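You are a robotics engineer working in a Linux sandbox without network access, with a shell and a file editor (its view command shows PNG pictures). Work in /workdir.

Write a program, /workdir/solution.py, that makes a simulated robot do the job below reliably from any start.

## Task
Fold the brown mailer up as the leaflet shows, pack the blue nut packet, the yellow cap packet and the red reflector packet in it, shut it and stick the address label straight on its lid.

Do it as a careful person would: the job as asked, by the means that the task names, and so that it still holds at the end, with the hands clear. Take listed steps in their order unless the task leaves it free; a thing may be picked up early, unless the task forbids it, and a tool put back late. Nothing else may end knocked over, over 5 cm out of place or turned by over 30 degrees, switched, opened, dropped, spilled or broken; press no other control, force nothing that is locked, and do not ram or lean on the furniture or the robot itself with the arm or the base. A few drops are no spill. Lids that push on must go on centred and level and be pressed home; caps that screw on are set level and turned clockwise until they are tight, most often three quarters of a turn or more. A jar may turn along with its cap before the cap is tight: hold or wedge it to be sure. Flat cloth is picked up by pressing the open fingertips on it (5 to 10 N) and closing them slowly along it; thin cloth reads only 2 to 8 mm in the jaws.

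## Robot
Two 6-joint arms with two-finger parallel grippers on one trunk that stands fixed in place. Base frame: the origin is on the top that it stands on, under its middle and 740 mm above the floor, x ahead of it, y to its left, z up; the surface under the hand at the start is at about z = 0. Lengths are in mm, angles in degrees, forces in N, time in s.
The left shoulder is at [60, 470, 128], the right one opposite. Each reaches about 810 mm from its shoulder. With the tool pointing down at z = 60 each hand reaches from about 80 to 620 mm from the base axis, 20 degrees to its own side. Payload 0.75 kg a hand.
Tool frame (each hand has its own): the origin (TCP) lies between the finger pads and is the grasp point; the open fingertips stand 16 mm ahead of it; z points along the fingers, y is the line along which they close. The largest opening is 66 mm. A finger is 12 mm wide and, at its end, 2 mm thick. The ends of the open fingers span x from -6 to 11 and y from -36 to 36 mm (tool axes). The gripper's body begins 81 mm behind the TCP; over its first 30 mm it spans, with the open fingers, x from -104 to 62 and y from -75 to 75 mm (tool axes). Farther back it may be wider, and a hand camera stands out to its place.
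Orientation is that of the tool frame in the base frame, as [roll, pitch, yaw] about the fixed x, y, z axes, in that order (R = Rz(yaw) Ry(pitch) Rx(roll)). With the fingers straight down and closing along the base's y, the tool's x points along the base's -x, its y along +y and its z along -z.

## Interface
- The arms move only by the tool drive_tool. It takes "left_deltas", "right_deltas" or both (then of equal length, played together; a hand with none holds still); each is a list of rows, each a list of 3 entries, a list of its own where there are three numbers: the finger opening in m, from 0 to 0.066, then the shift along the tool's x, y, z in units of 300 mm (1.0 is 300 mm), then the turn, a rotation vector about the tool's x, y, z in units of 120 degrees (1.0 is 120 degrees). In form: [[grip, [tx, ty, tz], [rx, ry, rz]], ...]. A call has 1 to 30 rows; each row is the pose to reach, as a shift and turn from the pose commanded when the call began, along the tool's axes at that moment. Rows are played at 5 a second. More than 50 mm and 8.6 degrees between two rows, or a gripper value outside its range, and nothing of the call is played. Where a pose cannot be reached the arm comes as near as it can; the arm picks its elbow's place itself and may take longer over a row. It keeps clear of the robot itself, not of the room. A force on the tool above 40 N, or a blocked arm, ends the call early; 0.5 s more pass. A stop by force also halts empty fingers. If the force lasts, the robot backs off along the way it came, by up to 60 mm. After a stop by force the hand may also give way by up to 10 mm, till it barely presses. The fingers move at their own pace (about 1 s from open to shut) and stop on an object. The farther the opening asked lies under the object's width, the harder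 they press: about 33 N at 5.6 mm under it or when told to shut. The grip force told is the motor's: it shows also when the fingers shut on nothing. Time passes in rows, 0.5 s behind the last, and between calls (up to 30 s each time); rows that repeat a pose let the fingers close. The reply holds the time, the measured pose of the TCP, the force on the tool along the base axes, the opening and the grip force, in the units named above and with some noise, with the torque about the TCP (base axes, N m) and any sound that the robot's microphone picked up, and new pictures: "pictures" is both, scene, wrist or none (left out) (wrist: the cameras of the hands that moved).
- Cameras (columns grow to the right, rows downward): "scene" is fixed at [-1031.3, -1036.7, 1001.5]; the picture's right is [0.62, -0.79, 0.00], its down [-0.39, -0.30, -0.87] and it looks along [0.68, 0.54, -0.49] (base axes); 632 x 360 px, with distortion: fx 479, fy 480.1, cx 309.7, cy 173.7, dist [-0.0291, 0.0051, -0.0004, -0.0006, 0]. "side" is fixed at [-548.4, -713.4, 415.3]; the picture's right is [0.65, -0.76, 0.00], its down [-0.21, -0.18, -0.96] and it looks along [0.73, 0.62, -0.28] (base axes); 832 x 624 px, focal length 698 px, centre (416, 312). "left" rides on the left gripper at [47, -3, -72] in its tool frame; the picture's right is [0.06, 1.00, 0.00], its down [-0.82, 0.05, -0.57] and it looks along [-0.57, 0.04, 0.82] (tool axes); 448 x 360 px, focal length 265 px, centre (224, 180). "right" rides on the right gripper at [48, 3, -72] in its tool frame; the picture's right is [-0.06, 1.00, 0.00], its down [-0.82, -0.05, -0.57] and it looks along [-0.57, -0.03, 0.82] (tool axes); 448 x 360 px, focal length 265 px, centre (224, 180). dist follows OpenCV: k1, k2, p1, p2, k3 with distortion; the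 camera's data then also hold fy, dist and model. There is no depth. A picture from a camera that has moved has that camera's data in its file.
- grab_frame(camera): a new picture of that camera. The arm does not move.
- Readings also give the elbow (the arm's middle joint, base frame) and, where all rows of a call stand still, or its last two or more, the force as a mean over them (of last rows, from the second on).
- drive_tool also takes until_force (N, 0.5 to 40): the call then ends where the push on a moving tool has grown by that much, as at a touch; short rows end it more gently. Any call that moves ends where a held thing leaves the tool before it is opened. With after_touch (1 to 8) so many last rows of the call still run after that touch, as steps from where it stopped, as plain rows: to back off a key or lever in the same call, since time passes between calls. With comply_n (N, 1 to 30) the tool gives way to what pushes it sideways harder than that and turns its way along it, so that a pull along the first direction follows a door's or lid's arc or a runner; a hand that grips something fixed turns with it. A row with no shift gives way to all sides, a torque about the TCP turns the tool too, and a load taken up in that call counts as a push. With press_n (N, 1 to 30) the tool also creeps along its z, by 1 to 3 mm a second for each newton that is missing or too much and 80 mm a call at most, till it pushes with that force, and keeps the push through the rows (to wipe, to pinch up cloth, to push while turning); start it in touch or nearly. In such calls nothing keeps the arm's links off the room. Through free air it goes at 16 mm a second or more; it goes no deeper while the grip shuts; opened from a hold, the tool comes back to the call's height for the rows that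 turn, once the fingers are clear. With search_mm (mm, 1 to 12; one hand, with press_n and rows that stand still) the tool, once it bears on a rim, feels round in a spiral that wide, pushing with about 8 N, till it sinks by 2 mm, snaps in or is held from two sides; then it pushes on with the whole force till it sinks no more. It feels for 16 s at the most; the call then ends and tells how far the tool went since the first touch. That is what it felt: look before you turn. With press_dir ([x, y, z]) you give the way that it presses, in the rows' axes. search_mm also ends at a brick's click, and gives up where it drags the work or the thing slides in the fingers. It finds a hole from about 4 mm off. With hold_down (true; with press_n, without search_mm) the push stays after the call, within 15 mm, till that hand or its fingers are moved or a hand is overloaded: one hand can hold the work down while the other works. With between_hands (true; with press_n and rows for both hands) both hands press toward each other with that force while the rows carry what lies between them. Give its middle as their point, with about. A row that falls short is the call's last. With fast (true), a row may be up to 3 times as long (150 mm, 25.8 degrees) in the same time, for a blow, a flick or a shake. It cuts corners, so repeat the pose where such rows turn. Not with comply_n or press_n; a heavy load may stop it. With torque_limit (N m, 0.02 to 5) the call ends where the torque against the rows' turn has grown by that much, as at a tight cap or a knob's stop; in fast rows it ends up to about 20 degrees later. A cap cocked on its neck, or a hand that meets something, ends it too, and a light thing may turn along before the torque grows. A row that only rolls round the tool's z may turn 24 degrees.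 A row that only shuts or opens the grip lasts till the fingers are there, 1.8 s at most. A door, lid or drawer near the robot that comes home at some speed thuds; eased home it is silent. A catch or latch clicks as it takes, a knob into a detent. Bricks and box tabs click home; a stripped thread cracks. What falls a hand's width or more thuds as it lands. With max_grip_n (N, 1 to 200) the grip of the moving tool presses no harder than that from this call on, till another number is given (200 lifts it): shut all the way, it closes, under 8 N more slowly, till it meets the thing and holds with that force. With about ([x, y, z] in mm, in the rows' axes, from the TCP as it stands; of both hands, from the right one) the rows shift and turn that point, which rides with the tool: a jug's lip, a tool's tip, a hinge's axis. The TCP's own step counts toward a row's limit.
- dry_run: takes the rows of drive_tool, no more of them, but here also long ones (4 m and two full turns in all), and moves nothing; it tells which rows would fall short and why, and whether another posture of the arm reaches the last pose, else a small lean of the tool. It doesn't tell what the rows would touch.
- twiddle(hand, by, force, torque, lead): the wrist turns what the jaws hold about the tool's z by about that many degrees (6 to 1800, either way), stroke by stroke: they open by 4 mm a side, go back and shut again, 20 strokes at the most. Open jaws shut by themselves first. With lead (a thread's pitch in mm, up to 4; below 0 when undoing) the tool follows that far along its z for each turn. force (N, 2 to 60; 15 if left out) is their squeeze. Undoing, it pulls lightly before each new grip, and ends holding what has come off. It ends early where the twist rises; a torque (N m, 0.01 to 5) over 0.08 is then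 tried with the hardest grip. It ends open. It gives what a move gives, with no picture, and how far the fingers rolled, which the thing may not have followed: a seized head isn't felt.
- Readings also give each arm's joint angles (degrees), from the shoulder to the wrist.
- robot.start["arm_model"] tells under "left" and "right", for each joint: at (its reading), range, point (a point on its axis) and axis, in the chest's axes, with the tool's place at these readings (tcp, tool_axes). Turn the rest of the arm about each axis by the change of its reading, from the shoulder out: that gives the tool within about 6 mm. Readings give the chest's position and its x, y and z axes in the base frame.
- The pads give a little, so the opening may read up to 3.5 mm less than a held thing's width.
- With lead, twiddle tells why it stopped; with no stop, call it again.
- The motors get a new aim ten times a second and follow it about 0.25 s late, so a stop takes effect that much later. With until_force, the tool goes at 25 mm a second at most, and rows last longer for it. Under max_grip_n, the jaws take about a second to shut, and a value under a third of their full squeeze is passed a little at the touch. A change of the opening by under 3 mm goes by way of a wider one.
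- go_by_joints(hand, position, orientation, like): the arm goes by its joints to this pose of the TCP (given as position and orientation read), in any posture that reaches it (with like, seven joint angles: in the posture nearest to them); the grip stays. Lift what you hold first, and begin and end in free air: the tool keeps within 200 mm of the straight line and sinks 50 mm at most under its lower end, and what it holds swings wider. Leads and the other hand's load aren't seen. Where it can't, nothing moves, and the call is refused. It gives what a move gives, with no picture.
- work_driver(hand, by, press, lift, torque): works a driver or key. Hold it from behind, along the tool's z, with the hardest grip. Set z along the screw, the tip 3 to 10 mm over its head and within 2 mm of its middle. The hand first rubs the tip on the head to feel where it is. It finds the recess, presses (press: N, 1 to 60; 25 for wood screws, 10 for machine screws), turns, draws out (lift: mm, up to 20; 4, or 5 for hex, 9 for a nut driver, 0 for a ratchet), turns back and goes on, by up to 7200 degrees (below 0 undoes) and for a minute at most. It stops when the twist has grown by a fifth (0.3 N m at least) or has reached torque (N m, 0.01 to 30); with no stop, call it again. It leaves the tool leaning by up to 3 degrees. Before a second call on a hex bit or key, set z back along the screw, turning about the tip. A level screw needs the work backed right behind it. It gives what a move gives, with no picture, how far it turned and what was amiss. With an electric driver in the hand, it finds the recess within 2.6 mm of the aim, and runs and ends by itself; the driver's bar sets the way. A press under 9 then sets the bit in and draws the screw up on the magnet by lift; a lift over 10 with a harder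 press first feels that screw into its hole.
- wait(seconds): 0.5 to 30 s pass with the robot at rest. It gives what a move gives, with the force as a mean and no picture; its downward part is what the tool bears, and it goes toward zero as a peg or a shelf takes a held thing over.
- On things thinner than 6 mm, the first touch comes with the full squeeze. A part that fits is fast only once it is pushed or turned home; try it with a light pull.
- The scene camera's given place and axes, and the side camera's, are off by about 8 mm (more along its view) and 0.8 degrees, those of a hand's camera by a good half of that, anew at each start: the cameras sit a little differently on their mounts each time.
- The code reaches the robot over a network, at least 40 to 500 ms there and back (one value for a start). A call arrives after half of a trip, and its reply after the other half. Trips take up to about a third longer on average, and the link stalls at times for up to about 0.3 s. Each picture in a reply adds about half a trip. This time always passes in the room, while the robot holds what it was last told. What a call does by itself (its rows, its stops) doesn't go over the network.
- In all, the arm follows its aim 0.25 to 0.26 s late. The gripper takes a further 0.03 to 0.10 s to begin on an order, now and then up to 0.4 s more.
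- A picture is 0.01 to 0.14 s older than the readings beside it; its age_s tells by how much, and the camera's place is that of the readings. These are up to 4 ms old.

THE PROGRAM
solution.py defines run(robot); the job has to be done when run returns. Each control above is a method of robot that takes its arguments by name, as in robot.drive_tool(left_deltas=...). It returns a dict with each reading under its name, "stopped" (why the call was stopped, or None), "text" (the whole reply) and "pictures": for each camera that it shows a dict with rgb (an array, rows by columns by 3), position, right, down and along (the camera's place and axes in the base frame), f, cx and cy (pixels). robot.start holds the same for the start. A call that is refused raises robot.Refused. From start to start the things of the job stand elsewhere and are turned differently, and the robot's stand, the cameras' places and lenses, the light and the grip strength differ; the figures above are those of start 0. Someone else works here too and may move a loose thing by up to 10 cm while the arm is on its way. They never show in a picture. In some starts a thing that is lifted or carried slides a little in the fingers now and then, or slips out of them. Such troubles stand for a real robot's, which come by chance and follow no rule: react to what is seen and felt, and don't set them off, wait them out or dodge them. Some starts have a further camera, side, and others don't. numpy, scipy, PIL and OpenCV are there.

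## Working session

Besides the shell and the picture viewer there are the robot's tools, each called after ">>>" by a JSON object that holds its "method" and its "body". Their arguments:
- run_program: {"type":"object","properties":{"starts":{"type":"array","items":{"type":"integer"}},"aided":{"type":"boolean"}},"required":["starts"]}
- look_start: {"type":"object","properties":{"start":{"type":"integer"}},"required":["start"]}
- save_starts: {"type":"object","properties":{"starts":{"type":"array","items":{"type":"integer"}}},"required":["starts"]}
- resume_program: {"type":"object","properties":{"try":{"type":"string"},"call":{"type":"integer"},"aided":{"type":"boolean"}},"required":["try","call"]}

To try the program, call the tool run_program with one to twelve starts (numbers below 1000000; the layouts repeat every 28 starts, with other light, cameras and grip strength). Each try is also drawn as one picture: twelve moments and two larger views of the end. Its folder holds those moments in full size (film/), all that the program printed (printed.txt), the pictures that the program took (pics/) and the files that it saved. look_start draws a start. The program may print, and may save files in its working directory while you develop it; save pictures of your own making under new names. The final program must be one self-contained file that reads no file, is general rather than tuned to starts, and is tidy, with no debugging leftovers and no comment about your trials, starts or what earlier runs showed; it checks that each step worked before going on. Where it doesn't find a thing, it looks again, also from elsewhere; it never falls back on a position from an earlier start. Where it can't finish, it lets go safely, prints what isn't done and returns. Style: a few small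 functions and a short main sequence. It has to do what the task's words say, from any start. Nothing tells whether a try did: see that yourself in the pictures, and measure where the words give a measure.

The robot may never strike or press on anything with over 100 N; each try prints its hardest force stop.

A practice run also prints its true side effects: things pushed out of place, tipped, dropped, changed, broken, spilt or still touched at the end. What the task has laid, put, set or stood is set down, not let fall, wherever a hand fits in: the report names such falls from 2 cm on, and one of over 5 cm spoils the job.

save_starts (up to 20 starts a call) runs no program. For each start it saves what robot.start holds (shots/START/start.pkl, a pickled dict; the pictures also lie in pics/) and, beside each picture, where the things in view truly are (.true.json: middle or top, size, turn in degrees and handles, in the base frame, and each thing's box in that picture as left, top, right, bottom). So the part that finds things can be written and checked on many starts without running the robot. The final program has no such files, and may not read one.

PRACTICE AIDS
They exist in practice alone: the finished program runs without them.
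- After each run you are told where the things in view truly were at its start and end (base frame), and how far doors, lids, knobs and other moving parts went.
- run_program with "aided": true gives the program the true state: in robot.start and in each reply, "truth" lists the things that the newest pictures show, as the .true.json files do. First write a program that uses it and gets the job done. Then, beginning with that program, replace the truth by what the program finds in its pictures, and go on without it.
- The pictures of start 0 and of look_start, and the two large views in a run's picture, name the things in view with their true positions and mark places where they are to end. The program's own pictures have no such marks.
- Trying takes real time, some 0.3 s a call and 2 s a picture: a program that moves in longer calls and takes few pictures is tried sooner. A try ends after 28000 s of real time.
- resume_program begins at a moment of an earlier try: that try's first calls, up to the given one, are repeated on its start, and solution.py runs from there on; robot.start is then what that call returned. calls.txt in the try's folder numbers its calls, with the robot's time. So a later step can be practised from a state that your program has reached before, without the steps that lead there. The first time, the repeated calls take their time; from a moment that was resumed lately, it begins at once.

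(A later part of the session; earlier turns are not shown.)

View /workdir/runs/054_start66/film.png

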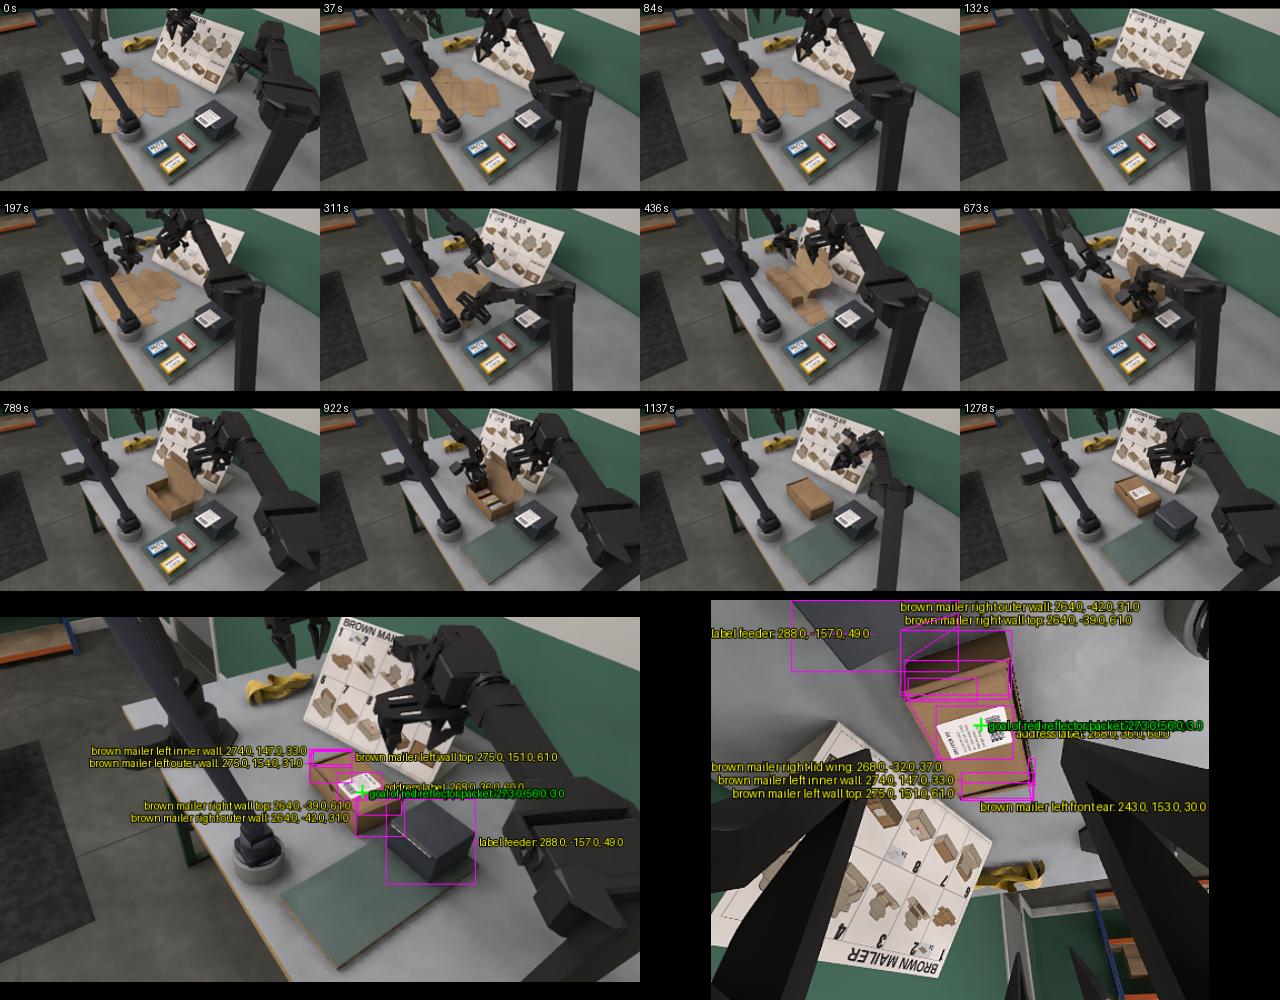

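```bash
cd /workdir; cp -r dev dev_054; for s in 66 58 65; do echo "#### $s"; awk '/== right wall/,/== left ears/' runs/054_start$s/log.txt | grep -E "o[0-9.-]+ t[0-9.-]+ i|SOUND|STOP" | sed -E 's/<side_wall//; s/<right_wall//; s/ t=[0-9]+//; s/box=\[[^]]*\]t[0-9.]+//' | cut -c1-170; done
```

```text
#### 66
183 stand_up:1229  L[52 79 49] e[3 0 1] F[4 -1 8] g=2.3 o84.4 t6.3 i5.5 tab(97.2,126.7) f81.2 b92.4 lid=0 Rwing=-6
184 stand_up:1232  L[53 79 49] e[0 0 1] F[-5 5 16] g=2.2 o84.4 t6.3 i5.5 tab(97.2,126.7) f81.2 b91.8 Rwing=-3
185 roll_over:1164  R[-14 -32 113] e[1 0 2] F[-1 -6 2] g=66.1 o84.4 t40.8 i12.4 tab(55.5,106.2) f81.2 b91.1 lid=2
186 roll_over:1165  R[-14 -56 92] e[0 1 2] F[1 4 2] g=0.0 o90.3 t43.6 i10.2 tab(44.4,100.6) f81.2 b91.1 Rbackear=90 Rfrontear=90
187 roll_over:1166  R[-14 -88 79] e[0 1 0] F[1 5 3] g=66.1 o90.4 t46.6 i9.4 tab(42.6,98.3) f81.2 b91.1 
188 roll_over:1167  R[-14 -75 63] e[0 1 -0] F[0 2 1] g=52.2 o90.4 t58.3 i12.7 tab(34.9,83.1) f81.2 b91.2 
189 close_roll:1185  R[-14 -73 55] e[1 1 4] F[-1 -6 4] g=52.2 o90.4 t66.4 i21.6 tab(31.4,64.8) f81.2 b91.2 
190 close_roll:1185  R[-13 -75 50] e[1 1 5] F[-1 -7 5] g=44.8 o90.4 t76.2 i25.1 tab(32.2,49.9) f81.2 b91.3 
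191 close_roll:1185  R[-14 -79 43] e[1 1 4] F[-1 -6 3] g=36.2 o90.4 t87.4 i34.2 tab(39.9,28.9) f81.2 b91.3 
STOP 192 stopped in row 4 (right hand): the held thing left the tool; the commanded pose is now the measured one
192 close_roll:1185  R[-13 -88 36] e[0 0 0] F[2 9 3] g=20.5 o90.2 t90.6 i66.7 tab(68.1,4.9) f81.2 b91.3 
193 close_roll:1186  R[-13 -87 44] e[1 0 9] F[-2 -7 -2] g=15.5 o89.8 t84.3 i80.5 tab(75.6,3.2) f81.2 b91.3 
194 work_in:1197  R[-14 -90 41] e[2 -2 6] F[3 5 -1] g=10.3 o89.6 t70.2 i105.0 tab(86.7,3.0) f81.2 b91.4 
195 work_in:1197  R[-13 -92 39] e[1 -1 3] F[2 10 -2] g=11.0 o89.9 t65.6 i112.2 tab(89.6,3.2) f81.2 b91.4 
196 work_in:1197  R[-14 -91 43] e[1 -2 7] F[-1 -4 -3] g=9.2 o90.0 t68.6 i111.4 tab(91.8,2.8) f81.2 b91.4 Rwing=-1
197 work_in:1197  R[-15 -91 44] e[2 0 9] F[-2 -8 -0] g=8.5 o90.0 t68.7 i111.3 tab(91.8,2.8) f81.2 b91.4 
202 stand_up:1229  L[-59 72 38] e[1 -1 4] F[-2 2 7] g=2.2 o90.1 t68.4 i111.6 tab(91.8,2.9) f91.3 b91.4 
203 work_in:1197  R[-14 -91 40] e[-1 1 4] F[2 11 -1] g=8.8 o90.1 t66.3 i113.5 tab(91.7,3.1) f91.3 b91.4 
204 work_in:1197  R[-14 -91 45] e[2 0 10] F[0 -7 -2] g=8.5 o90.1 t67.9 i112.0 tab(91.7,2.9) f91.4 b91.4 
205 press_home:1210  R[-14 -92 38] e[0 0 4] F[2 7 16] g=9.2 o90.1 t68.1 i111.9 tab(91.8,2.9) f91.4 b91.4 
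206 press_home:1211  R[-13 -92 40] e[0 0 6] F[0 -3 -4] g=9.2 o90.1 t67.9 i112.1 tab(91.8,2.9) f91.4 b91.4 
207 press_home:1212  R[-15 -91 119] e[1 -1 11] F[2 7 1] g=23.6 o51.9 t47.0 i65.1 tab(75.6,71.1) f91.7 b91.4 Rbackear=86 Rfrontear=88
208 press_home:1214  R[-17 -91 91] e[0 0 13] F[-2 -5 -1] g=0.0 o51.8 t47.0 i65.1 tab(75.7,71.2) f91.7 b91.4 
209 press_home:1215  R[-17 -93 66] e[0 -1 3] F[0 0 20] g=0.0 o50.2 t47.7 i66.1 tab(77.1,70.0) f91.7 b91.4 Rbackear=83
210 press_home:1216  R[-15 -93 112] e[2 -1 4] F[3 6 0] g=0.0 o50.2 t47.6 i66.1 tab(77.1,70.1) f91.8 b91.4 
221 stand_up:1229  L[56 77 48] e[-1 -1 0] F[3 -2 2] g=2.0 o50.2 t47.6 i66.0 tab(77.1,70.2) f81.2 b89.0 
222 stand_up:1232  L[56 79 48] e[-1 -1 0] F[-2 0 8] g=2.0 o50.2 t47.6 i66.0 tab(77.1,70.2) f81.2 b88.0 
223 travel:802<gather  R[-13 -129 106] e[-1 -1 5] F[1 0 2] g=66.1 o50.1 t47.6 i65.9 tab(77.3,70.4) f81.2 b87.8 
224 gather:1175  R[-11 -109 58] e[0 0 3] F[-1 -4 -0] g=66.1 o50.1 t47.6 i65.9 tab(77.3,70.4) f81.2 b87.6 Rbackear=86
225 gather:1176  R[-12 -74 65] e[0 0 2] F[-1 -8 2] g=52.6 o90.4 t47.6 i65.9 tab(37.7,40.6) f81.2 b87.5 Rbackear=90 Rfrontear=90
226 close_roll:1185  R[-9 -72 55] e[2 0 3] F[-1 -5 0] g=52.2 o90.1 t47.6 i65.9 tab(37.9,40.9) f81.2 b87.4 
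227 close_roll:1185  R[-9 -76 47] e[2 0 2] F[-1 -7 -1] g=44.6 o89.3 t47.6 i65.9 tab(38.4,41.8) f81.2 b87.4 
228 close_roll:1185  R[-9 -79 42] e[2 0 3] F[-1 -7 1] g=34.7 o89.9 t53.8 i75.1 tab(45.9,26.8) f81.2 b87.4 
STOP 229 stopped in row 4 (right hand): the held thing left the tool; the commanded pose is now the measured one
229 close_roll:1185  R[-9 -89 32] e[0 0 0] F[2 9 1] g=20.5 o88.9 t67.0 i97.6 tab(75.9,5.6) f81.2 b87.4 
230 close_roll:1186  R[-9 -91 37] e[3 0 3] F[2 7 2] g=8.6 o90.3 t67.1 i112.8 tab(91.7,3.0) f81.2 b87.5 
231 work_in:1197  R[-9 -90 41] e[2 1 6] F[3 11 -3] g=8.8 o90.4 t60.5 i119.1 tab(91.7,3.7) f81.2 b87.4 
232 work_in:1197  R[-8 -90 46] e[3 0 12] F[-1 -9 -2] g=8.5 o90.3 t68.7 i111.3 tab(91.8,2.8) f81.2 b87.5 
237 stand_up:1229  L[-58 75 35] e[0 0 1] F[-2 0 1] g=2.0 o90.1 t68.3 i111.7 tab(91.8,2.9) f90.0 b86.0 
238 work_in:1197  R[-9 -90 44] e[1 1 8] F[2 10 -1] g=8.8 o90.4 t60.6 i119.0 tab(91.7,3.6) f90.4 b86.0 
239 work_in:1197  R[-8 -90 48] e[4 0 13] F[-1 -8 -2] g=8.5 o90.3 t69.3 i110.8 tab(91.8,2.7) f90.6 b86.0 
240 press_home:1210  R[-7 -93 35] e[0 -1 1] F[2 4 4] g=9.2 o90.3 t74.1 i106.1 tab(91.8,2.2) f90.0 b86.0 
241 press_home:1211  R[-8 -92 37] e[1 -1 3] F[2 5 -1] g=9.5 o90.2 t72.6 i107.6 tab(91.8,2.4) f89.9 b86.0 
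242 press_home:1212  R[-14 -90 123] e[1 0 15] F[1 5 2] g=24.5 o89.8 t72.0 i107.0 tab(90.6,2.5) f89.4 b86.0 
243 press_home:1214  R[-16 -89 95] e[-1 0 18] F[-1 -6 -2] g=0.0 o89.8 t72.0 i107.0 tab(90.6,2.5) f89.4 b86.0 
244 press_home:1214  R[-15 -91 77] e[0 0 0] F[-1 -6 -1] g=0.0 o89.8 t72.0 i107.0 tab(90.6,2.5) f89.4 b86.0 
SOUND 245 click, click
245 press_home:1215  R[-17 -92 62] e[-1 0 -1] F[0 -1 22] g=0.0 o89.7 t80.7 i99.0 tab(91.1,1.5) f91.3 b86.0 
246 press_home:1216  R[-14 -92 104] e[2 0 -4] F[2 6 1] g=0.0 o89.6 t80.2 i99.0 tab(90.6,1.6) f91.3 b86.0 
#### 58
204 stand_up:1229  L[57 75 49] e[4 0 2] F[5 -2 9] g=2.5 o84.3 t6.3 i5.6 tab(97.3,126.7) f84.5 b92.4 lid=0 Rwing=-5
205 stand_up:1232  L[57 75 49] e[-1 0 1] F[-6 4 15] g=2.2 o84.3 t6.3 i5.6 tab(97.3,126.7) f84.5 b92.4 
206 roll_over:1164  R[-8 -35 112] e[2 0 1] F[-1 -6 1] g=66.0 o84.3 t38.0 i15.5 tab(55.8,106.2) f84.5 b91.3 Rfrontear=90 Rwing=-2
207 roll_over:1165  R[-9 -60 91] e[2 1 2] F[1 4 2] g=0.0 o90.4 t40.5 i13.1 tab(44.6,100.9) f84.5 b91.3 Rbackear=90
208 roll_over:1166  R[-10 -91 79] e[1 1 0] F[1 5 2] g=65.5 o90.4 t43.6 i11.6 tab(43.3,99.3) f84.5 b91.3 
209 roll_over:1167  R[-10 -78 64] e[1 1 1] F[1 2 2] g=52.0 o90.1 t56.0 i14.3 tab(35.7,84.4) f84.5 b91.3 
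210 close_roll:1185  R[-9 -75 55] e[2 2 4] F[0 -5 1] g=52.0 o90.4 t72.2 i14.7 tab(31.2,65.3) f84.5 b91.3 
211 close_roll:1185  R[-9 -77 50] e[2 2 5] F[-2 -5 2] g=44.8 o90.4 t85.0 i15.4 tab(31.9,49.8) f84.5 b91.3 
212 close_roll:1185  R[-9 -80 45] e[2 2 6] F[-1 -6 3] g=36.5 o90.4 t91.4 i25.4 tab(37.4,32.8) f84.5 b91.3 
STOP 213 stopped in row 4 (right hand): the held thing left the tool; the commanded pose is now the measured one
213 close_roll:1185  R[-10 -88 42] e[0 0 0] F[1 5 5] g=20.2 o90.4 t94.0 i56.5 tab(61.7,7.5) f84.5 b91.3 
214 close_roll:1186  R[-8 -91 42] e[2 2 8] F[-2 -6 0] g=16.0 o90.4 t94.1 i65.9 tab(70.7,3.4) f84.5 b91.3 
215 work_in:1197  R[-9 -93 43] e[2 1 7] F[1 5 3] g=13.5 o88.9 t89.9 i73.6 tab(74.3,3.3) f84.5 b91.3 
216 work_in:1197  R[-9 -94 44] e[2 1 8] F[0 5 2] g=11.8 o89.1 t76.3 i93.9 tab(81.3,3.1) f84.5 b91.3 
217 work_in:1197  R[-9 -93 44] e[3 1 8] F[-2 -6 1] g=11.5 o89.1 t76.4 i93.9 tab(81.4,3.1) f84.5 b91.3 
218 work_in:1197  R[-9 -92 44] e[3 2 9] F[-1 -8 1] g=12.0 o90.2 t73.8 i96.4 tab(81.3,3.1) f84.5 b91.3 
219 work_in:1197  R[-9 -94 44] e[3 1 8] F[0 4 1] g=8.8 o90.1 t67.5 i112.4 tab(91.7,3.0) f84.5 b91.3 
220 work_in:1197  R[-9 -92 43] e[2 1 7] F[2 6 -2] g=11.5 o89.9 t66.0 i111.2 tab(88.9,3.2) f84.5 b91.5 
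221 work_in:1197  R[-10 -94 42] e[2 0 7] F[-1 -7 0] g=9.0 o90.0 t68.8 i111.2 tab(91.8,2.8) f84.5 b91.4 
222 work_in:1197  R[-9 -94 42] e[3 1 7] F[-1 -8 -0] g=8.8 o90.0 t68.8 i111.2 tab(91.8,2.8) f84.5 b91.4 
227 stand_up:1229  L[-53 68 38] e[-1 -1 4] F[0 1 2] g=2.0 o90.1 t68.2 i111.8 tab(91.8,2.9) f91.3 b91.4 
228 work_in:1197  R[-9 -93 42] e[0 3 6] F[2 11 1] g=8.8 o90.1 t67.3 i112.7 tab(91.8,3.0) f91.3 b91.4 
229 work_in:1197  R[-8 -94 42] e[1 2 8] F[-2 -8 0] g=8.8 o90.1 t67.9 i112.0 tab(91.7,2.9) f91.4 b91.4 
230 press_home:1210  R[-9 -94 40] e[0 2 5] F[0 -1 16] g=9.0 o90.1 t68.1 i111.9 tab(91.8,2.9) f91.4 b91.4 
231 press_home:1211  R[-9 -94 39] e[0 2 4] F[0 2 -2] g=9.2 o90.1 t68.2 i111.8 tab(91.8,2.9) f91.4 b91.4 
232 press_home:1212  R[-8 -91 115] e[0 1 7] F[2 6 1] g=23.5 o85.0 t59.1 i66.7 tab(46.1,33.4) f91.6 b91.4 Rbackear=88
233 press_home:1214  R[-8 -90 88] e[0 2 11] F[-1 -6 -0] g=0.0 o84.9 t58.5 i66.5 tab(45.8,34.3) f91.6 b91.4 
234 press_home:1215  R[-10 -93 63] e[-1 -1 -0] F[0 0 18] g=0.0 o84.7 t61.1 i62.6 tab(45.0,35.4) f91.6 b91.4 
235 press_home:1216  R[-9 -92 109] e[1 0 1] F[1 6 1] g=0.0 o84.3 t59.5 i60.8 tab(43.8,39.1) f91.6 b91.4 
246 stand_up:1229  L[59 76 48] e[-1 0 -0] F[4 -2 3] g=2.0 o52.0 t51.1 i60.3 tab(75.2,71.7) f84.6 b89.4 
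247 stand_up:1232  L[60 76 48] e[-1 0 -0] F[-3 0 4] g=2.0 o52.0 t51.1 i60.3 tab(75.2,71.7) f84.6 b88.3 
248 travel:802<gather  R[-7 -132 105] e[0 0 4] F[0 0 1] g=65.5 o51.4 t51.1 i60.3 tab(75.9,71.9) f84.6 b88.0 
249 gather:1175  R[-8 -112 58] e[1 0 2] F[-1 -3 -1] g=65.5 o51.4 t51.1 i60.3 tab(75.9,71.9) f84.6 b87.9 
250 gather:1176  R[-7 -76 64] e[1 -1 1] F[-1 -6 2] g=52.0 o90.4 t51.1 i60.3 tab(36.5,42.4) f84.6 b87.9 Rbackear=90 Rfrontear=90
251 close_roll:1185  R[-6 -75 54] e[2 0 2] F[0 -5 0] g=51.8 o89.6 t51.1 i60.3 tab(37.1,43.2) f84.6 b87.9 
252 close_roll:1185  R[-5 -78 47] e[2 0 2] F[-1 -5 0] g=44.0 o89.0 t51.1 i60.8 tab(37.7,43.3) f84.6 b87.9 
253 close_roll:1185  R[-6 -82 41] e[2 0 3] F[-1 -6 -1] g=36.5 o87.3 t59.0 i70.6 tab(47.1,28.1) f84.6 b87.9 
254 close_roll:1185  R[-5 -91 38] e[2 0 4] F[-1 -5 0] g=22.5 o88.2 t70.7 i85.5 tab(67.6,8.7) f84.6 b87.9 
255 close_roll:1186  R[-6 -95 37] e[2 1 3] F[2 5 8] g=9.0 o90.3 t69.7 i110.4 tab(91.8,2.7) f84.6 b88.1 
256 work_in:1197  R[-6 -94 37] e[2 1 2] F[2 10 4] g=8.5 o90.0 t68.2 i111.7 tab(91.7,2.9) f84.6 b88.1 
257 work_in:1197  R[-6 -94 36] e[2 1 1] F[-2 -5 2] g=9.0 o90.4 t77.3 i102.9 tab(91.7,1.8) f84.6 b88.0 
262 stand_up:1229  L[-53 70 34] e[-1 0 -0] F[-2 4 6] g=2.0 o90.4 t77.6 i102.7 tab(91.8,1.8) f91.3 b87.9 
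263 work_in:1197  R[-5 -94 36] e[1 1 1] F[2 7 4] g=8.8 o89.9 t72.6 i107.6 tab(91.8,2.4) f91.3 b87.9 
264 work_in:1197  R[-7 -94 36] e[2 1 1] F[-1 -6 1] g=9.0 o90.4 t78.2 i102.1 tab(91.8,1.7) f91.3 b87.9 
265 press_home:1210  R[-7 -94 33] e[2 1 -2] F[1 0 17] g=9.5 o90.3 t79.4 i101.0 tab(91.8,1.6) f91.3 b87.9 
SOUND 266 click, click
266 press_home:1211  R[-7 -94 30] e[1 0 -5] F[0 -4 -4] g=9.8 o89.8 t79.6 i100.8 tab(91.8,1.6) f91.3 b87.9 
267 press_home:1212  R[-7 -91 107] e[0 0 -1] F[2 6 0] g=23.8 o89.7 t79.6 i100.6 tab(91.6,1.6) f91.3 b87.9 
#### 65
171 stand_up:1229  L[58 72 48] e[6 2 0] F[5 0 8] g=2.5 o82.1 t6.0 i5.5 tab(102.6,126.6) f86.2 b92.4 lid=0 Rwing=-5
172 stand_up:1232  L[59 72 48] e[0 1 0] F[-5 6 15] g=2.2 o82.1 t6.0 i5.4 tab(102.7,126.6) f86.2 b92.3 
173 roll_over:1164  R[-14 -39 114] e[1 -1 3] F[-2 -7 1] g=65.9 o82.1 t36.2 i14.4 tab(62.2,110.0) f86.2 b91.3 Rwing=-2
174 roll_over:1165  R[-15 -63 94] e[0 1 5] F[2 4 2] g=0.0 o90.4 t38.3 i12.2 tab(46.8,103.6) f86.2 b91.3 Rbackear=90 Rfrontear=90
175 roll_over:1166  R[-14 -94 81] e[0 2 2] F[2 6 2] g=65.9 o90.4 t41.6 i12.2 tab(44.4,100.6) f86.2 b91.3 
176 roll_over:1167  R[-14 -83 68] e[0 0 5] F[0 3 1] g=51.8 o90.0 t51.1 i13.9 tab(38.3,90.1) f86.2 b91.3 
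177 close_roll:1185  R[-14 -80 57] e[0 0 6] F[-2 -4 2] g=51.8 o89.8 t69.5 i14.9 tab(32.1,68.9) f86.2 b91.3 
178 close_roll:1185  R[-14 -82 51] e[-1 1 6] F[-1 -3 1] g=44.3 o89.6 t84.9 i14.5 tab(32.4,51.7) f86.2 b91.3 
179 close_roll:1185  R[-14 -85 46] e[-1 2 7] F[-2 -4 3] g=36.4 o90.1 t93.2 i20.9 tab(36.4,35.5) f86.2 b91.3 
STOP 180 stopped in row 4 (right hand): the held thing left the tool; the commanded pose is now the measured one
180 close_roll:1185  R[-14 -92 43] e[0 0 0] F[1 5 4] g=20.9 o90.3 t95.8 i51.0 tab(58.4,9.3) f86.2 b91.3 
181 close_roll:1186  R[-15 -94 43] e[1 0 9] F[-2 -4 1] g=15.5 o90.3 t96.1 i63.3 tab(70.2,3.4) f86.2 b91.3 
182 work_in:1197  R[-14 -95 44] e[2 -1 8] F[1 4 -0] g=13.7 o89.0 t94.7 i66.8 tab(72.3,3.4) f86.2 b91.3 
183 work_in:1197  R[-14 -96 45] e[2 0 8] F[2 5 3] g=13.3 o89.0 t94.2 i67.5 tab(72.5,3.4) f86.2 b91.3 
184 work_in:1197  R[-15 -96 46] e[2 -1 10] F[-1 -6 2] g=13.0 o89.0 t94.3 i67.5 tab(72.6,3.3) f86.2 b91.3 
185 work_in:1197  R[-14 -96 46] e[3 0 11] F[-2 -10 3] g=13.7 o89.1 t94.4 i67.4 tab(72.6,3.3) f86.2 b91.3 
186 work_in:1197  R[-14 -97 47] e[3 0 11] F[2 2 5] g=12.2 o89.6 t85.0 i79.6 tab(75.4,3.3) f86.2 b91.3 
187 work_in:1197  R[-15 -97 48] e[3 0 11] F[2 4 4] g=11.9 o89.0 t68.4 i98.5 tab(78.2,4.8) f86.2 b91.4 
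188 work_in:1197  R[-14 -98 47] e[3 -1 11] F[-1 -9 4] g=10.4 o89.3 t73.4 i98.8 tab(83.4,3.0) f86.2 b91.4 
189 work_in:1197  R[-14 -97 46] e[3 0 11] F[-1 -10 3] g=11.2 o89.3 t73.3 i98.9 tab(83.4,3.1) f86.2 b91.4 
190 work_in:1197  R[-14 -97 46] e[3 0 11] F[2 8 2] g=8.6 o90.0 t67.0 i112.5 tab(91.3,3.0) f86.2 b91.5 
191 work_in:1197  R[-14 -97 46] e[2 1 9] F[3 8 2] g=11.2 o89.9 t65.9 i111.9 tab(89.6,3.2) f86.2 b91.5 
192 work_in:1197  R[-14 -98 45] e[2 -2 9] F[-1 -7 1] g=9.0 o90.0 t69.0 i111.0 tab(91.7,2.8) f86.2 b91.4 
193 work_in:1197  R[-15 -98 44] e[2 0 9] F[-1 -7 0] g=8.6 o90.0 t69.1 i110.9 tab(91.7,2.8) f86.2 b91.4 
198 stand_up:1229  L[-52 68 36] e[1 1 2] F[-1 1 0] g=1.8 o90.1 t68.5 i111.5 tab(91.8,2.8) f91.3 b91.4 
199 work_in:1197  R[-15 -98 43] e[-2 2 8] F[2 9 0] g=8.6 o90.1 t67.0 i112.9 tab(91.7,3.0) f91.3 b91.4 
200 work_in:1197  R[-14 -98 44] e[-1 1 9] F[-1 -7 0] g=8.6 o90.1 t68.4 i111.6 tab(91.8,2.9) f91.4 b91.4 
201 press_home:1210  R[-15 -99 43] e[-1 1 8] F[-1 -2 17] g=9.0 o90.0 t68.5 i111.5 tab(91.8,2.9) f91.4 b91.4 
202 press_home:1211  R[-15 -99 41] e[-1 2 7] F[2 6 1] g=9.4 o90.0 t68.5 i111.5 tab(91.8,2.9) f91.4 b91.4 
203 press_home:1212  R[-12 -96 117] e[0 0 9] F[2 6 0] g=24.5 o51.6 t50.5 i62.3 tab(75.4,70.5) f91.9 b91.4 Rbackear=84 Rfrontear=88
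204 press_home:1214  R[-13 -96 86] e[-1 0 9] F[0 -6 -2] g=0.0 o51.6 t50.5 i62.3 tab(75.4,70.5) f92.0 b91.4 
205 press_home:1215  R[-13 -97 66] e[0 0 2] F[2 4 21] g=0.0 o51.6 t50.0 i63.2 tab(75.3,70.1) f92.4 b91.4 
206 press_home:1216  R[-11 -97 112] e[1 0 4] F[2 6 0] g=0.0 o50.8 t49.9 i63.2 tab(76.3,70.5) f92.4 b91.4 
217 stand_up:1229  L[60 73 46] e[-1 1 -2] F[2 0 -1] g=1.8 o50.8 t49.9 i63.2 tab(76.3,70.5) f86.2 b89.9 
218 stand_up:1232  L[61 73 47] e[-1 1 -1] F[-2 0 0] g=1.8 o50.8 t49.9 i63.2 tab(76.3,70.5) f86.2 b88.9 
219 travel:802<gather  R[-11 -134 105] e[0 0 5] F[0 0 1] g=65.9 o50.6 t49.9 i63.2 tab(76.5,70.5) f86.2 b88.9 
220 gather:1175  R[-11 -114 57] e[-1 0 1] F[-2 -3 1] g=65.9 o50.6 t49.9 i63.2 tab(76.5,70.5) f86.2 b88.9 Rbackear=86
221 gather:1176  R[-9 -81 63] e[0 0 -0] F[-1 -7 1] g=52.6 o90.4 t49.9 i63.2 tab(37.3,40.8) f86.2 b88.9 Rbackear=90 Rfrontear=90
222 close_roll:1185  R[-9 -79 52] e[1 -1 1] F[0 -5 1] g=52.2 o89.4 t49.9 i63.2 tab(38.0,41.9) f86.2 b88.9 
223 close_roll:1185  R[-8 -82 45] e[1 0 1] F[-1 -3 2] g=44.6 o89.2 t50.5 i63.2 tab(38.4,41.4) f86.2 b89.0 
224 close_roll:1185  R[-9 -86 41] e[1 -1 2] F[-2 -8 0] g=36.4 o88.0 t59.7 i70.3 tab(47.0,27.0) f86.2 b89.0 
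225 close_roll:1185  R[-9 -93 38] e[1 0 4] F[-2 -7 0] g=22.3 o88.5 t70.2 i85.0 tab(66.7,9.0) f86.2 b89.1 
226 close_roll:1186  R[-9 -96 38] e[0 1 4] F[1 -2 6] g=12.2 o90.4 t71.1 i101.3 tab(83.7,3.0) f86.2 b89.2 
227 work_in:1197  R[-9 -97 38] e[0 2 3] F[1 5 5] g=8.3 o90.2 t63.7 i116.1 tab(91.8,3.3) f86.2 b89.2 
228 work_in:1197  R[-10 -97 39] e[0 2 3] F[2 7 3] g=10.8 o90.4 t55.1 i120.9 tab(88.3,4.3) f86.2 b89.2 
229 work_in:1197  R[-8 -98 38] e[0 0 2] F[-1 -6 3] g=8.6 o90.0 t70.3 i109.8 tab(91.8,2.7) f86.2 b89.2 
230 work_in:1197  R[-8 -98 37] e[0 1 2] F[-1 -6 3] g=9.0 o90.4 t79.4 i101.0 tab(91.8,1.6) f86.2 b89.2 
SOUND 231 click, click
235 stand_up:1229  L[-52 66 36] e[-1 -1 2] F[-1 -2 -1] g=1.8 o90.2 t79.5 i100.9 tab(91.8,1.6) f90.6 b89.2 
236 work_in:1197  R[-9 -98 37] e[0 1 1] F[3 8 4] g=9.0 o89.7 t79.4 i100.9 tab(91.7,1.7) f91.0 b89.2 
237 work_in:1197  R[-9 -97 36] e[1 1 2] F[0 -5 2] g=9.0 o90.4 t79.5 i100.9 tab(91.8,1.6) f91.3 b89.2 
238 press_home:1212  R[-11 -96 106] e[-1 1 -2] F[2 6 0] g=24.1 o90.3 t79.5 i100.8 tab(91.7,1.6) f91.3 b89.2 
```

```bash
cd /workdir; f(){ grep -E "o[0-9.-]+ t[0-9.-]+ i|SOUND|STOP" | sed -E 's/<side_wall//; s/<(right|left)_wall//; s/ t=[0-9]+//; s/box=\[[^]]*\]t[0-9.]+//; s/STOP.*/STOP/; s/:1[0-9]{3}//' | cut -c1-130; }; for s in 66 65; do echo "#### $s left"; awk '/== left wall/,/== blue/' runs/054_start$s/log.txt | f; done; for s in 62 70; do echo "#### $s"; awk '/== right wall/,/== left ears/' runs/054_start$s/log.txt | f | grep -v roll_over; done
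```

```text
#### 66 left
293 roll_over  L[-12 35 111] e[2 -1 1] F[0 2 1] g=66.1 o85.7 t46.5 i11.0 tab(49.8,101.3) f91.1 b85.1 
294 roll_over  L[-13 60 90] e[2 -2 1] F[1 -3 2] g=0.0 o90.2 t46.8 i10.2 tab(42.4,97.6) f91.1 b85.1 
295 roll_over  L[-14 91 79] e[1 -2 0] F[0 -2 2] g=66.1 o89.1 t49.7 i9.8 tab(42.6,96.2) f91.1 b85.1 Lbackear=89
296 roll_over  L[-13 80 63] e[1 0 0] F[0 0 4] g=52.4 o90.4 t60.2 i9.9 tab(35.1,83.8) f91.1 b85.1 
297 close_roll  L[-13 78 53] e[2 0 1] F[-2 3 1] g=52.0 o90.4 t80.0 i10.0 tab(30.9,61.2) f91.1 b85.1 
298 close_roll  L[-12 81 45] e[2 0 1] F[-2 5 4] g=43.9 o90.4 t94.7 i11.5 tab(33.3,42.7) f91.1 b85.1 
299 close_roll  L[-12 85 40] e[2 0 2] F[-2 6 4] g=36.4 o90.4 t96.4 i27.3 tab(41.2,26.0) f91.1 b85.1 
STOP
300 close_roll  L[-12 92 36] e[0 0 0] F[2 -3 1] g=23.0 o90.1 t95.9 i56.9 tab(63.9,6.3) f91.1 b85.1 
301 close_roll  L[-12 95 37] e[2 0 3] F[-1 3 2] g=17.5 o89.2 t94.4 i67.0 tab(72.2,3.4) f91.1 b85.1 Rinner=103
302 work_in  L[-12 97 38] e[2 2 2] F[0 1 -1] g=12.1 o89.2 t74.6 i96.8 tab(82.6,3.1) f91.1 b85.1 
303 work_in  L[-12 97 38] e[2 0 2] F[2 -5 3] g=11.2 o90.0 t61.7 i115.1 tab(88.7,3.7) f91.1 b85.1 
304 work_in  L[-12 98 38] e[1 2 2] F[-2 3 0] g=8.8 o89.8 t74.8 i105.4 tab(91.7,2.2) f91.1 b85.1 
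SOUND 305 click, click
305 work_in  L[-12 97 38] e[3 0 4] F[0 4 0] g=8.6 o90.4 t80.0 i100.3 tab(91.7,1.5) f91.1 b85.1 
306 press_home  L[-14 97 110] e[0 1 2] F[2 -2 -0] g=23.8 o89.6 t80.0 i99.2 tab(90.6,1.6) f91.1 b85.1 
#### 65 left
286 roll_over  L[-11 33 113] e[2 1 3] F[1 0 2] g=65.9 o2.5 t36.6 i12.5 tab(199.5,55.4) f83.3 b91.2 
287 roll_over  L[-12 59 89] e[1 1 -1] F[2 -2 0] g=0.0 o2.5 t36.6 i12.5 tab(199.5,55.4) f83.3 b91.2 
288 roll_over  L[-11 90 79] e[1 1 -0] F[1 -2 -0] g=65.9 o0.1 t36.6 i12.5 tab(201.6,51.1) f83.3 b91.2 
289 roll_over  L[-11 78 63] e[1 2 -0] F[2 -3 -1] g=52.2 o0.1 t36.6 i12.5 tab(201.6,51.1) f83.3 b91.2 
290 close_roll  L[-11 74 53] e[1 1 1] F[-1 2 -0] g=52.2 o0.1 t36.6 i12.5 tab(201.6,51.1) f83.3 b91.2 
291 close_roll  L[-10 79 46] e[1 2 1] F[-1 2 0] g=44.3 o0.1 t40.3 i12.5 tab(198.4,53.9) f83.3 b91.2 
292 close_roll  L[-10 81 40] e[1 1 1] F[-1 3 0] g=36.4 o0.1 t40.3 i12.5 tab(198.4,53.9) f83.3 b91.2 
293 close_roll  L[-11 88 35] e[1 0 1] F[-1 3 0] g=20.2 o0.1 t40.3 i12.5 tab(198.4,53.9) f83.3 b91.2 Lfrontear=87
294 close_roll  L[-11 92 33] e[0 2 -1] F[0 3 2] g=2.9 o0.1 t40.3 i-0.2 tab(208.0,44.7) f83.3 b91.2 Lfrontear=92
295 work_in  L[-10 96 32] e[1 0 -3] F[3 -8 -2] g=2.5 o0.1 t40.3 i-0.2 tab(208.0,44.7) f83.3 b91.2 Lfrontear=86
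296 work_in  L[-10 95 36] e[1 -2 1] F[-1 0 -1] g=2.5 o0.1 t40.3 i-0.2 tab(208.0,44.7) f83.3 b91.2 Lfrontear=88
297 press_home  L[-10 97 32] e[1 1 -3] F[2 -4 8] g=3.2 o0.1 t40.3 i-0.2 tab(208.0,44.7) f83.3 b91.2 Lfrontear=86
298 press_home  L[-9 98 31] e[2 2 -4] F[1 -3 -1] g=4.0 o0.1 t40.3 i-0.2 tab(208.0,44.7) f83.3 b91.2 Lfrontear=84
299 press_home  L[-12 93 108] e[0 0 0] F[1 -4 -0] g=23.8 o0.1 t40.3 i-0.2 tab(208.0,44.7) f85.0 b91.2 
300 press_home  L[-9 92 78] e[2 -1 1] F[-1 2 -1] g=0.0 o0.1 t40.3 i-0.2 tab(208.0,44.7) f85.0 b91.2 
301 press_home  L[-12 101 52] e[-2 7 -11] F[1 0 7] g=0.0 o0.1 t40.3 i-0.2 tab(208.0,44.7) f85.0 b91.2 Lfrontear=82
302 press_home  L[-12 94 106] e[-1 1 -2] F[2 -2 -0] g=0.0 o0.1 t40.3 i-0.2 tab(208.0,44.7) f87.5 b91.2 
322 roll_over  L[-10 31 115] e[1 -3 5] F[0 0 1] g=65.9 o2.6 t61.5 i4.1 tab(182.2,66.0) f87.5 b90.9 
323 roll_over  L[-9 57 89] e[1 -2 0] F[2 -2 1] g=0.0 o2.6 t61.5 i4.1 tab(182.2,66.0) f87.5 b90.9 
324 roll_over  L[-10 89 79] e[0 -2 0] F[1 -2 0] g=65.9 o0.5 t61.5 i4.1 tab(184.5,62.9) f87.5 b90.9 
325 roll_over  L[-9 75 64] e[0 -2 1] F[1 -2 0] g=52.2 o0.5 t61.5 i4.1 tab(184.5,62.9) f87.5 b90.9 Lfrontear=85
326 close_roll  L[-8 72 54] e[0 -3 2] F[-1 2 -0] g=52.2 o0.5 t61.5 i4.1 tab(184.5,62.9) f87.5 b90.9 Lfrontear=88
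327 close_roll  L[-8 75 47] e[0 -3 3] F[-1 1 -1] g=44.3 o0.5 t61.5 i4.1 tab(184.5,62.9) f87.5 b90.9 
328 close_roll  L[-7 78 41] e[2 -3 2] F[0 2 0] g=36.0 o0.5 t40.3 i4.1 tab(204.6,48.8) f87.5 b90.9 
329 close_roll  L[-7 86 37] e[1 -2 3] F[0 2 -0] g=20.5 o0.5 t40.3 i4.1 tab(204.6,48.8) f87.5 b90.9 
330 close_roll  L[-8 90 35] e[1 -1 1] F[-2 4 2] g=2.9 o0.5 t40.3 i4.1 tab(204.6,48.8) f87.5 b90.9 Lfrontear=93
331 work_in  L[-8 96 34] e[1 -2 -1] F[3 -7 -2] g=2.5 o0.5 t40.3 i0.6 tab(207.2,46.1) f87.5 b90.9 Lfrontear=86
332 work_in  L[-8 94 37] e[2 -4 2] F[0 2 -0] g=2.5 o0.5 t40.3 i0.6 tab(207.2,46.1) f87.5 b90.9 Lfrontear=89
333 press_home  L[-6 98 34] e[2 0 -1] F[3 -3 10] g=3.2 o0.5 t40.3 i0.6 tab(207.2,46.1) f87.5 b90.9 Lfrontear=85
334 press_home  L[-7 98 33] e[2 0 -2] F[1 -2 -1] g=3.6 o0.5 t40.3 i0.6 tab(207.2,46.1) f87.5 b90.9 
335 press_home  L[-9 89 108] e[-1 -3 0] F[1 -3 -0] g=23.8 o0.5 t40.3 i0.6 tab(207.2,46.1) f89.8 b90.9 
336 press_home  L[-10 89 80] e[-2 -3 3] F[-1 2 -0] g=0.0 o0.5 t40.3 i0.6 tab(207.2,46.1) f89.8 b90.9 
337 press_home  L[-11 99 52] e[-4 6 -11] F[1 -1 5] g=0.0 o0.5 t40.3 i0.6 tab(207.2,46.1) f89.8 b90.9 Lfrontear=83
338 press_home  L[-8 92 106] e[1 0 -2] F[0 -3 0] g=0.0 o0.5 t40.3 i0.6 tab(207.2,46.1) f90.0 b90.9 
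#### 62
156 stand_up  L[55 75 48] e[3 1 1] F[5 1 9] g=2.3 o84.3 t6.1 i5.4 tab(97.7,126.7) f83.4 b92.4 lid=0 Rwing=-6
157 stand_up  L[55 74 48] e[-1 0 0] F[-6 6 17] g=2.3 o84.3 t6.1 i5.4 tab(97.7,126.7) f83.4 b92.2 
162 close_roll  R[-14 -77 54] e[1 0 2] F[-1 -6 2] g=52.1 o90.4 t74.9 i13.9 tab(31.0,63.0) f83.4 b91.3 
163 close_roll  R[-14 -78 49] e[1 1 4] F[0 -5 2] g=44.8 o90.4 t84.2 i18.9 tab(32.5,47.1) f83.4 b91.3 
164 close_roll  R[-14 -82 44] e[1 1 5] F[-1 -8 4] g=36.7 o90.4 t90.7 i29.1 tab(38.9,30.1) f83.4 b91.3 
STOP
165 close_roll  R[-14 -91 38] e[0 0 0] F[2 7 4] g=20.5 o90.1 t91.9 i64.2 tab(66.9,5.3) f83.4 b91.3 
166 close_roll  R[-14 -90 43] e[1 0 9] F[-2 -8 0] g=16.3 o89.9 t88.4 i74.4 tab(73.5,3.3) f83.4 b91.3 
167 work_in  R[-15 -94 41] e[2 -2 6] F[1 2 0] g=12.0 o89.6 t73.8 i97.4 tab(82.4,3.1) f83.4 b91.3 
168 work_in  R[-14 -94 40] e[0 -2 4] F[2 9 -0] g=10.8 o89.9 t65.7 i111.7 tab(89.2,3.2) f83.4 b91.5 
169 work_in  R[-15 -94 43] e[0 -2 7] F[0 -5 0] g=8.9 o90.0 t68.9 i111.1 tab(91.7,2.8) f83.4 b91.4 
170 work_in  R[-14 -95 43] e[1 -1 8] F[-1 -7 -0] g=8.6 o90.0 t69.0 i111.0 tab(91.7,2.8) f83.4 b91.4 
175 stand_up  L[-56 69 39] e[-1 -1 5] F[-1 -1 4] g=1.7 o90.1 t68.3 i111.7 tab(91.8,2.9) f91.3 b91.4 
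176 work_in  R[-16 -95 40] e[-2 1 5] F[1 10 1] g=8.7 o90.1 t66.5 i113.4 tab(91.7,3.1) f91.4 b91.4 
177 work_in  R[-14 -95 43] e[1 1 8] F[-1 -8 0] g=8.7 o90.1 t68.0 i112.0 tab(91.8,2.9) f91.4 b91.4 
178 press_home  R[-14 -96 39] e[0 1 4] F[0 -1 12] g=8.9 o90.1 t68.2 i111.8 tab(91.8,2.9) f91.4 b91.4 
179 press_home  R[-14 -96 41] e[0 1 6] F[-1 -5 -4] g=9.3 o90.1 t67.9 i112.0 tab(91.7,2.9) f91.4 b91.4 
180 press_home  R[-13 -94 118] e[1 -1 10] F[1 6 0] g=24.5 o84.4 t55.6 i67.4 tab(45.3,36.9) f91.6 b91.4 Rbackear=88
181 press_home  R[-14 -95 90] e[0 -1 13] F[-2 -6 -2] g=0.0 o84.3 t55.2 i67.2 tab(45.1,37.6) f91.6 b91.4 
182 press_home  R[-14 -94 64] e[0 0 1] F[1 2 22] g=0.0 o84.3 t57.7 i64.3 tab(44.7,37.7) f91.6 b91.4 
183 press_home  R[-13 -93 111] e[0 1 3] F[1 6 1] g=0.0 o51.8 t49.6 i62.2 tab(75.5,71.4) f92.0 b91.4 Rbackear=85 Rfrontear=88
194 stand_up  L[56 75 48] e[1 0 -0] F[0 4 6] g=1.9 o51.8 t49.6 i62.2 tab(75.5,71.4) f83.4 b90.0 
195 stand_up  L[58 75 48] e[1 -1 -0] F[-3 3 10] g=1.9 o51.8 t49.6 i62.2 tab(75.5,71.4) f83.4 b88.7 
196 travel:802<gather  R[-14 -130 107] e[0 0 6] F[0 0 1] g=65.5 o51.3 t49.6 i62.2 tab(76.1,71.6) f83.4 b88.5 
197 gather  R[-15 -111 57] e[0 -1 2] F[-1 -4 -1] g=65.5 o51.3 t49.6 i62.2 tab(76.1,71.6) f83.4 b88.5 
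198 gather  R[-14 -78 64] e[0 -2 0] F[-2 -9 1] g=52.2 o90.4 t49.6 i62.2 tab(36.8,42.1) f83.4 b88.5 Rbackear=90 Rfrontear=90
199 close_roll  R[-13 -76 54] e[1 -2 3] F[-2 -7 1] g=51.9 o90.4 t49.6 i62.2 tab(36.8,42.1) f83.4 b88.5 
200 close_roll  R[-14 -78 47] e[1 -1 3] F[-1 -7 2] g=44.5 o90.4 t49.6 i62.2 tab(36.8,42.1) f83.4 b88.5 
201 close_roll  R[-12 -82 42] e[1 -2 4] F[0 -7 2] g=35.7 o90.4 t56.5 i71.7 tab(45.0,26.7) f83.4 b88.5 
STOP
202 close_roll  R[-12 -91 35] e[0 0 0] F[1 8 2] g=23.4 o88.3 t67.7 i88.9 tab(68.1,8.8) f83.4 b88.5 
203 close_roll  R[-14 -95 35] e[3 -2 1] F[0 -6 -3] g=8.7 o90.4 t68.2 i111.8 tab(91.8,2.8) f83.4 b88.6 
204 work_in  R[-12 -95 38] e[2 -1 2] F[2 9 -2] g=8.6 o90.4 t60.2 i119.4 tab(91.8,3.7) f83.4 b88.6 
205 work_in  R[-12 -94 44] e[3 0 9] F[-2 -9 -3] g=8.4 o90.4 t69.0 i111.0 tab(91.7,2.8) f83.4 b89.0 
210 stand_up  L[-56 72 34] e[1 1 0] F[-2 2 6] g=1.9 o90.3 t68.2 i111.8 tab(91.8,2.9) f91.3 b86.2 
211 work_in  R[-14 -94 41] e[1 2 6] F[3 11 -1] g=8.9 o90.4 t60.1 i119.4 tab(91.7,3.7) f91.4 b86.2 
212 work_in  R[-12 -93 45] e[4 1 10] F[-1 -7 -2] g=8.4 o90.2 t67.1 i112.8 tab(91.7,3.0) f91.4 b86.2 
213 press_home  R[-11 -96 34] e[1 0 -0] F[0 -1 6] g=8.9 o90.1 t67.5 i112.4 tab(91.7,3.0) f91.4 b86.2 
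214 press_home  R[-12 -96 35] e[1 0 -0] F[0 1 -3] g=9.3 o90.1 t67.4 i112.5 tab(91.7,3.0) f91.4 b86.2 
215 press_home  R[-14 -93 119] e[1 1 11] F[2 6 1] g=23.6 o52.0 t45.6 i65.8 tab(75.8,71.8) f91.5 b86.2 Rbackear=85 Rfrontear=88
216 press_home  R[-16 -92 93] e[-1 2 16] F[-1 -6 0] g=0.0 o51.9 t45.6 i65.8 tab(76.0,71.8) f91.5 b86.2 
217 press_home  R[-16 -93 80] e[0 1 3] F[0 -1 2] g=0.0 o51.8 t45.6 i65.8 tab(76.1,71.9) f91.5 b86.2 
218 press_home  R[-17 -93 67] e[-1 2 4] F[0 4 28] g=0.0 o53.8 t45.8 i67.7 tab(73.1,68.9) f92.2 b86.2 Rbackear=91
219 press_home  R[-15 -96 102] e[2 0 -6] F[2 6 1] g=0.0 o51.8 t45.7 i67.8 tab(75.5,69.8) f92.4 b86.2 Rbackear=86
#### 70
175 stand_up  L[53 78 46] e[2 2 -2] F[5 -1 5] g=2.1 o85.5 t-1.2 i5.3 tab(103.7,127.1) f85.6 b92.4 lid=0 Rwing=-6
176 stand_up  L[53 78 46] e[-1 2 -2] F[-1 2 4] g=2.0 o85.5 t-1.2 i5.3 tab(103.7,127.1) f85.6 b92.4 
181 close_roll  R[-15 -74 58] e[0 1 6] F[0 -5 2] g=51.7 o90.2 t-1.2 i18.2 tab(80.1,124.6) f84.6 b91.3 
182 close_roll  R[-15 -76 51] e[0 2 7] F[-1 -6 4] g=44.2 o90.1 t-1.2 i33.6 tab(65.7,117.9) f84.6 b91.3 
183 close_roll  R[-15 -79 46] e[1 2 7] F[-1 -6 3] g=35.8 o90.0 t-1.2 i51.4 tab(52.0,105.7) f84.6 b91.5 Rwing=-1
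STOP
184 close_roll  R[-15 -88 42] e[0 0 0] F[1 7 3] g=22.1 o89.7 t-1.2 i83.4 tab(39.0,75.7) f84.6 b91.4 
185 close_roll  R[-15 -93 42] e[1 0 8] F[-2 -11 1] g=8.6 o90.1 t-1.2 i112.4 tab(42.0,45.4) f84.6 b91.4 
186 work_in  R[-16 -93 40] e[-1 1 5] F[2 9 -0] g=8.6 o90.1 t-1.2 i114.0 tab(42.7,43.8) f84.6 b91.5 
187 work_in  R[-16 -92 43] e[0 1 8] F[-1 -9 0] g=8.5 o90.1 t-1.2 i112.6 tab(42.1,45.2) f84.6 b91.4 
192 stand_up  L[-57 73 37] e[0 0 3] F[-1 -1 1] g=2.0 o90.4 t-1.2 i113.7 tab(42.3,43.8) f91.2 b89.9 
193 work_in  R[-16 -92 40] e[-1 2 4] F[0 10 -0] g=8.5 o90.4 t-1.2 i119.6 tab(45.0,38.2) f91.5 b88.1 
194 work_in  R[-14 -93 42] e[2 2 7] F[-2 -8 -0] g=8.3 o90.4 t-1.2 i119.2 tab(44.8,38.6) f91.5 b88.1 
195 press_home  R[-16 -93 39] e[0 1 4] F[1 0 14] g=8.5 o90.4 t-1.2 i119.0 tab(44.7,38.8) f91.5 b88.1 
196 press_home  R[-15 -93 40] e[0 1 5] F[0 -4 -2] g=8.5 o90.4 t-1.2 i119.1 tab(44.8,38.7) f91.5 b88.0 
197 press_home  R[-14 -91 116] e[1 0 8] F[1 5 -0] g=23.7 o51.9 t-1.2 i70.9 tab(107.2,104.3) f92.4 b88.0 Rbackear=86
198 press_home  R[-15 -90 89] e[0 1 12] F[-1 -6 -1] g=0.0 o51.9 t-1.2 i70.9 tab(107.2,104.3) f92.4 b88.0 
199 press_home  R[-15 -91 66] e[0 0 3] F[2 4 22] g=0.0 o50.6 t-1.2 i75.5 tab(105.4,101.5) f92.4 b88.0 
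200 press_home  R[-14 -90 109] e[1 1 1] F[1 6 0] g=0.0 o50.2 t-1.2 i70.9 tab(110.2,104.0) f92.4 b88.0 
211 stand_up  L[56 77 45] e[-1 0 -2] F[2 0 2] g=2.0 o50.2 t38.5 i70.9 tab(79.6,74.5) f85.6 b89.3 
212 stand_up  L[56 77 46] e[-1 0 -2] F[-1 0 1] g=2.0 o50.2 t38.5 i70.9 tab(79.6,74.5) f85.6 b88.3 
213 travel:802<gather  R[-16 -129 103] e[0 0 2] F[1 -2 2] g=66.0 o50.2 t38.4 i70.9 tab(79.6,74.6) f85.6 b88.3 
214 gather  R[-13 -109 59] e[1 0 3] F[-2 -3 -0] g=66.0 o51.4 t38.4 i71.0 tab(78.1,74.1) f85.6 b88.3 
215 gather  R[-12 -75 65] e[1 -1 2] F[0 -6 0] g=52.4 o90.4 t38.3 i70.9 tab(36.8,45.6) f85.6 b88.3 Rbackear=90 Rfrontear=90
216 close_roll  R[-11 -73 54] e[2 0 2] F[-1 -6 1] g=52.3 o90.3 t38.2 i70.7 tab(36.8,46.0) f85.6 b88.2 
217 close_roll  R[-11 -76 48] e[2 1 4] F[-2 -6 0] g=44.6 o90.3 t38.3 i70.9 tab(36.9,45.7) f85.6 b88.2 
218 close_roll  R[-11 -79 43] e[2 1 4] F[-2 -6 1] g=36.0 o90.4 t44.3 i82.0 tab(44.7,29.3) f85.6 b88.2 
219 close_roll  R[-12 -88 37] e[2 0 3] F[0 0 2] g=20.5 o90.4 t54.0 i103.0 tab(69.0,8.9) f85.6 b88.3 
220 close_roll  R[-13 -93 29] e[1 -2 -6] F[2 7 6] g=8.8 o90.4 t61.7 i117.9 tab(91.7,3.5) f85.6 b88.2 
221 work_in  R[-11 -93 29] e[1 0 -6] F[3 10 -2] g=8.5 o90.4 t60.2 i119.3 tab(91.6,3.7) f85.6 b88.2 
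222 work_in  R[-12 -93 34] e[1 1 -1] F[-2 -7 -1] g=8.5 o90.4 t60.8 i118.8 tab(91.7,3.6) f85.6 b88.2 
227 stand_up  L[-60 74 33] e[-3 0 -1] F[-4 2 6] g=2.7 o90.4 t60.8 i118.8 tab(91.7,3.6) f85.8 b88.2 
228 work_in  R[-12 -93 29] e[0 1 -6] F[2 11 -1] g=8.5 o90.4 t60.2 i119.4 tab(91.8,3.7) f89.9 b88.2 
229 work_in  R[-12 -92 33] e[3 0 -1] F[0 -7 -1] g=8.5 o90.4 t60.7 i118.9 tab(91.7,3.6) f90.0 b88.2 
230 press_home  R[-12 -94 28] e[1 0 -6] F[2 5 12] g=8.8 o90.4 t61.8 i117.8 tab(91.7,3.5) f90.6 b88.2 
231 press_home  R[-12 -93 29] e[0 0 -5] F[1 0 -2] g=8.8 o90.4 t61.4 i118.2 tab(91.7,3.6) f90.9 b88.2 
232 press_home  R[-13 -90 108] e[2 1 -0] F[1 5 0] g=24.1 o52.0 t38.1 i70.7 tab(77.6,74.5) f91.8 b88.2 Rbackear=86 Rfrontear=88
233 press_home  R[-12 -90 80] e[2 1 3] F[-1 -6 -0] g=0.0 o51.8 t38.1 i70.7 tab(77.8,74.5) f91.9 b88.2 
234 press_home  R[-13 -92 65] e[1 1 2] F[2 3 24] g=0.0 o50.7 t39.1 i76.0 tab(77.1,68.6) f92.2 b88.2 Rbackear=88
235 press_home  R[-13 -91 107] e[2 1 -1] F[1 6 -0] g=0.0 o50.4 t38.5 i71.3 tab(79.2,74.0) f92.3 b88.2 
```

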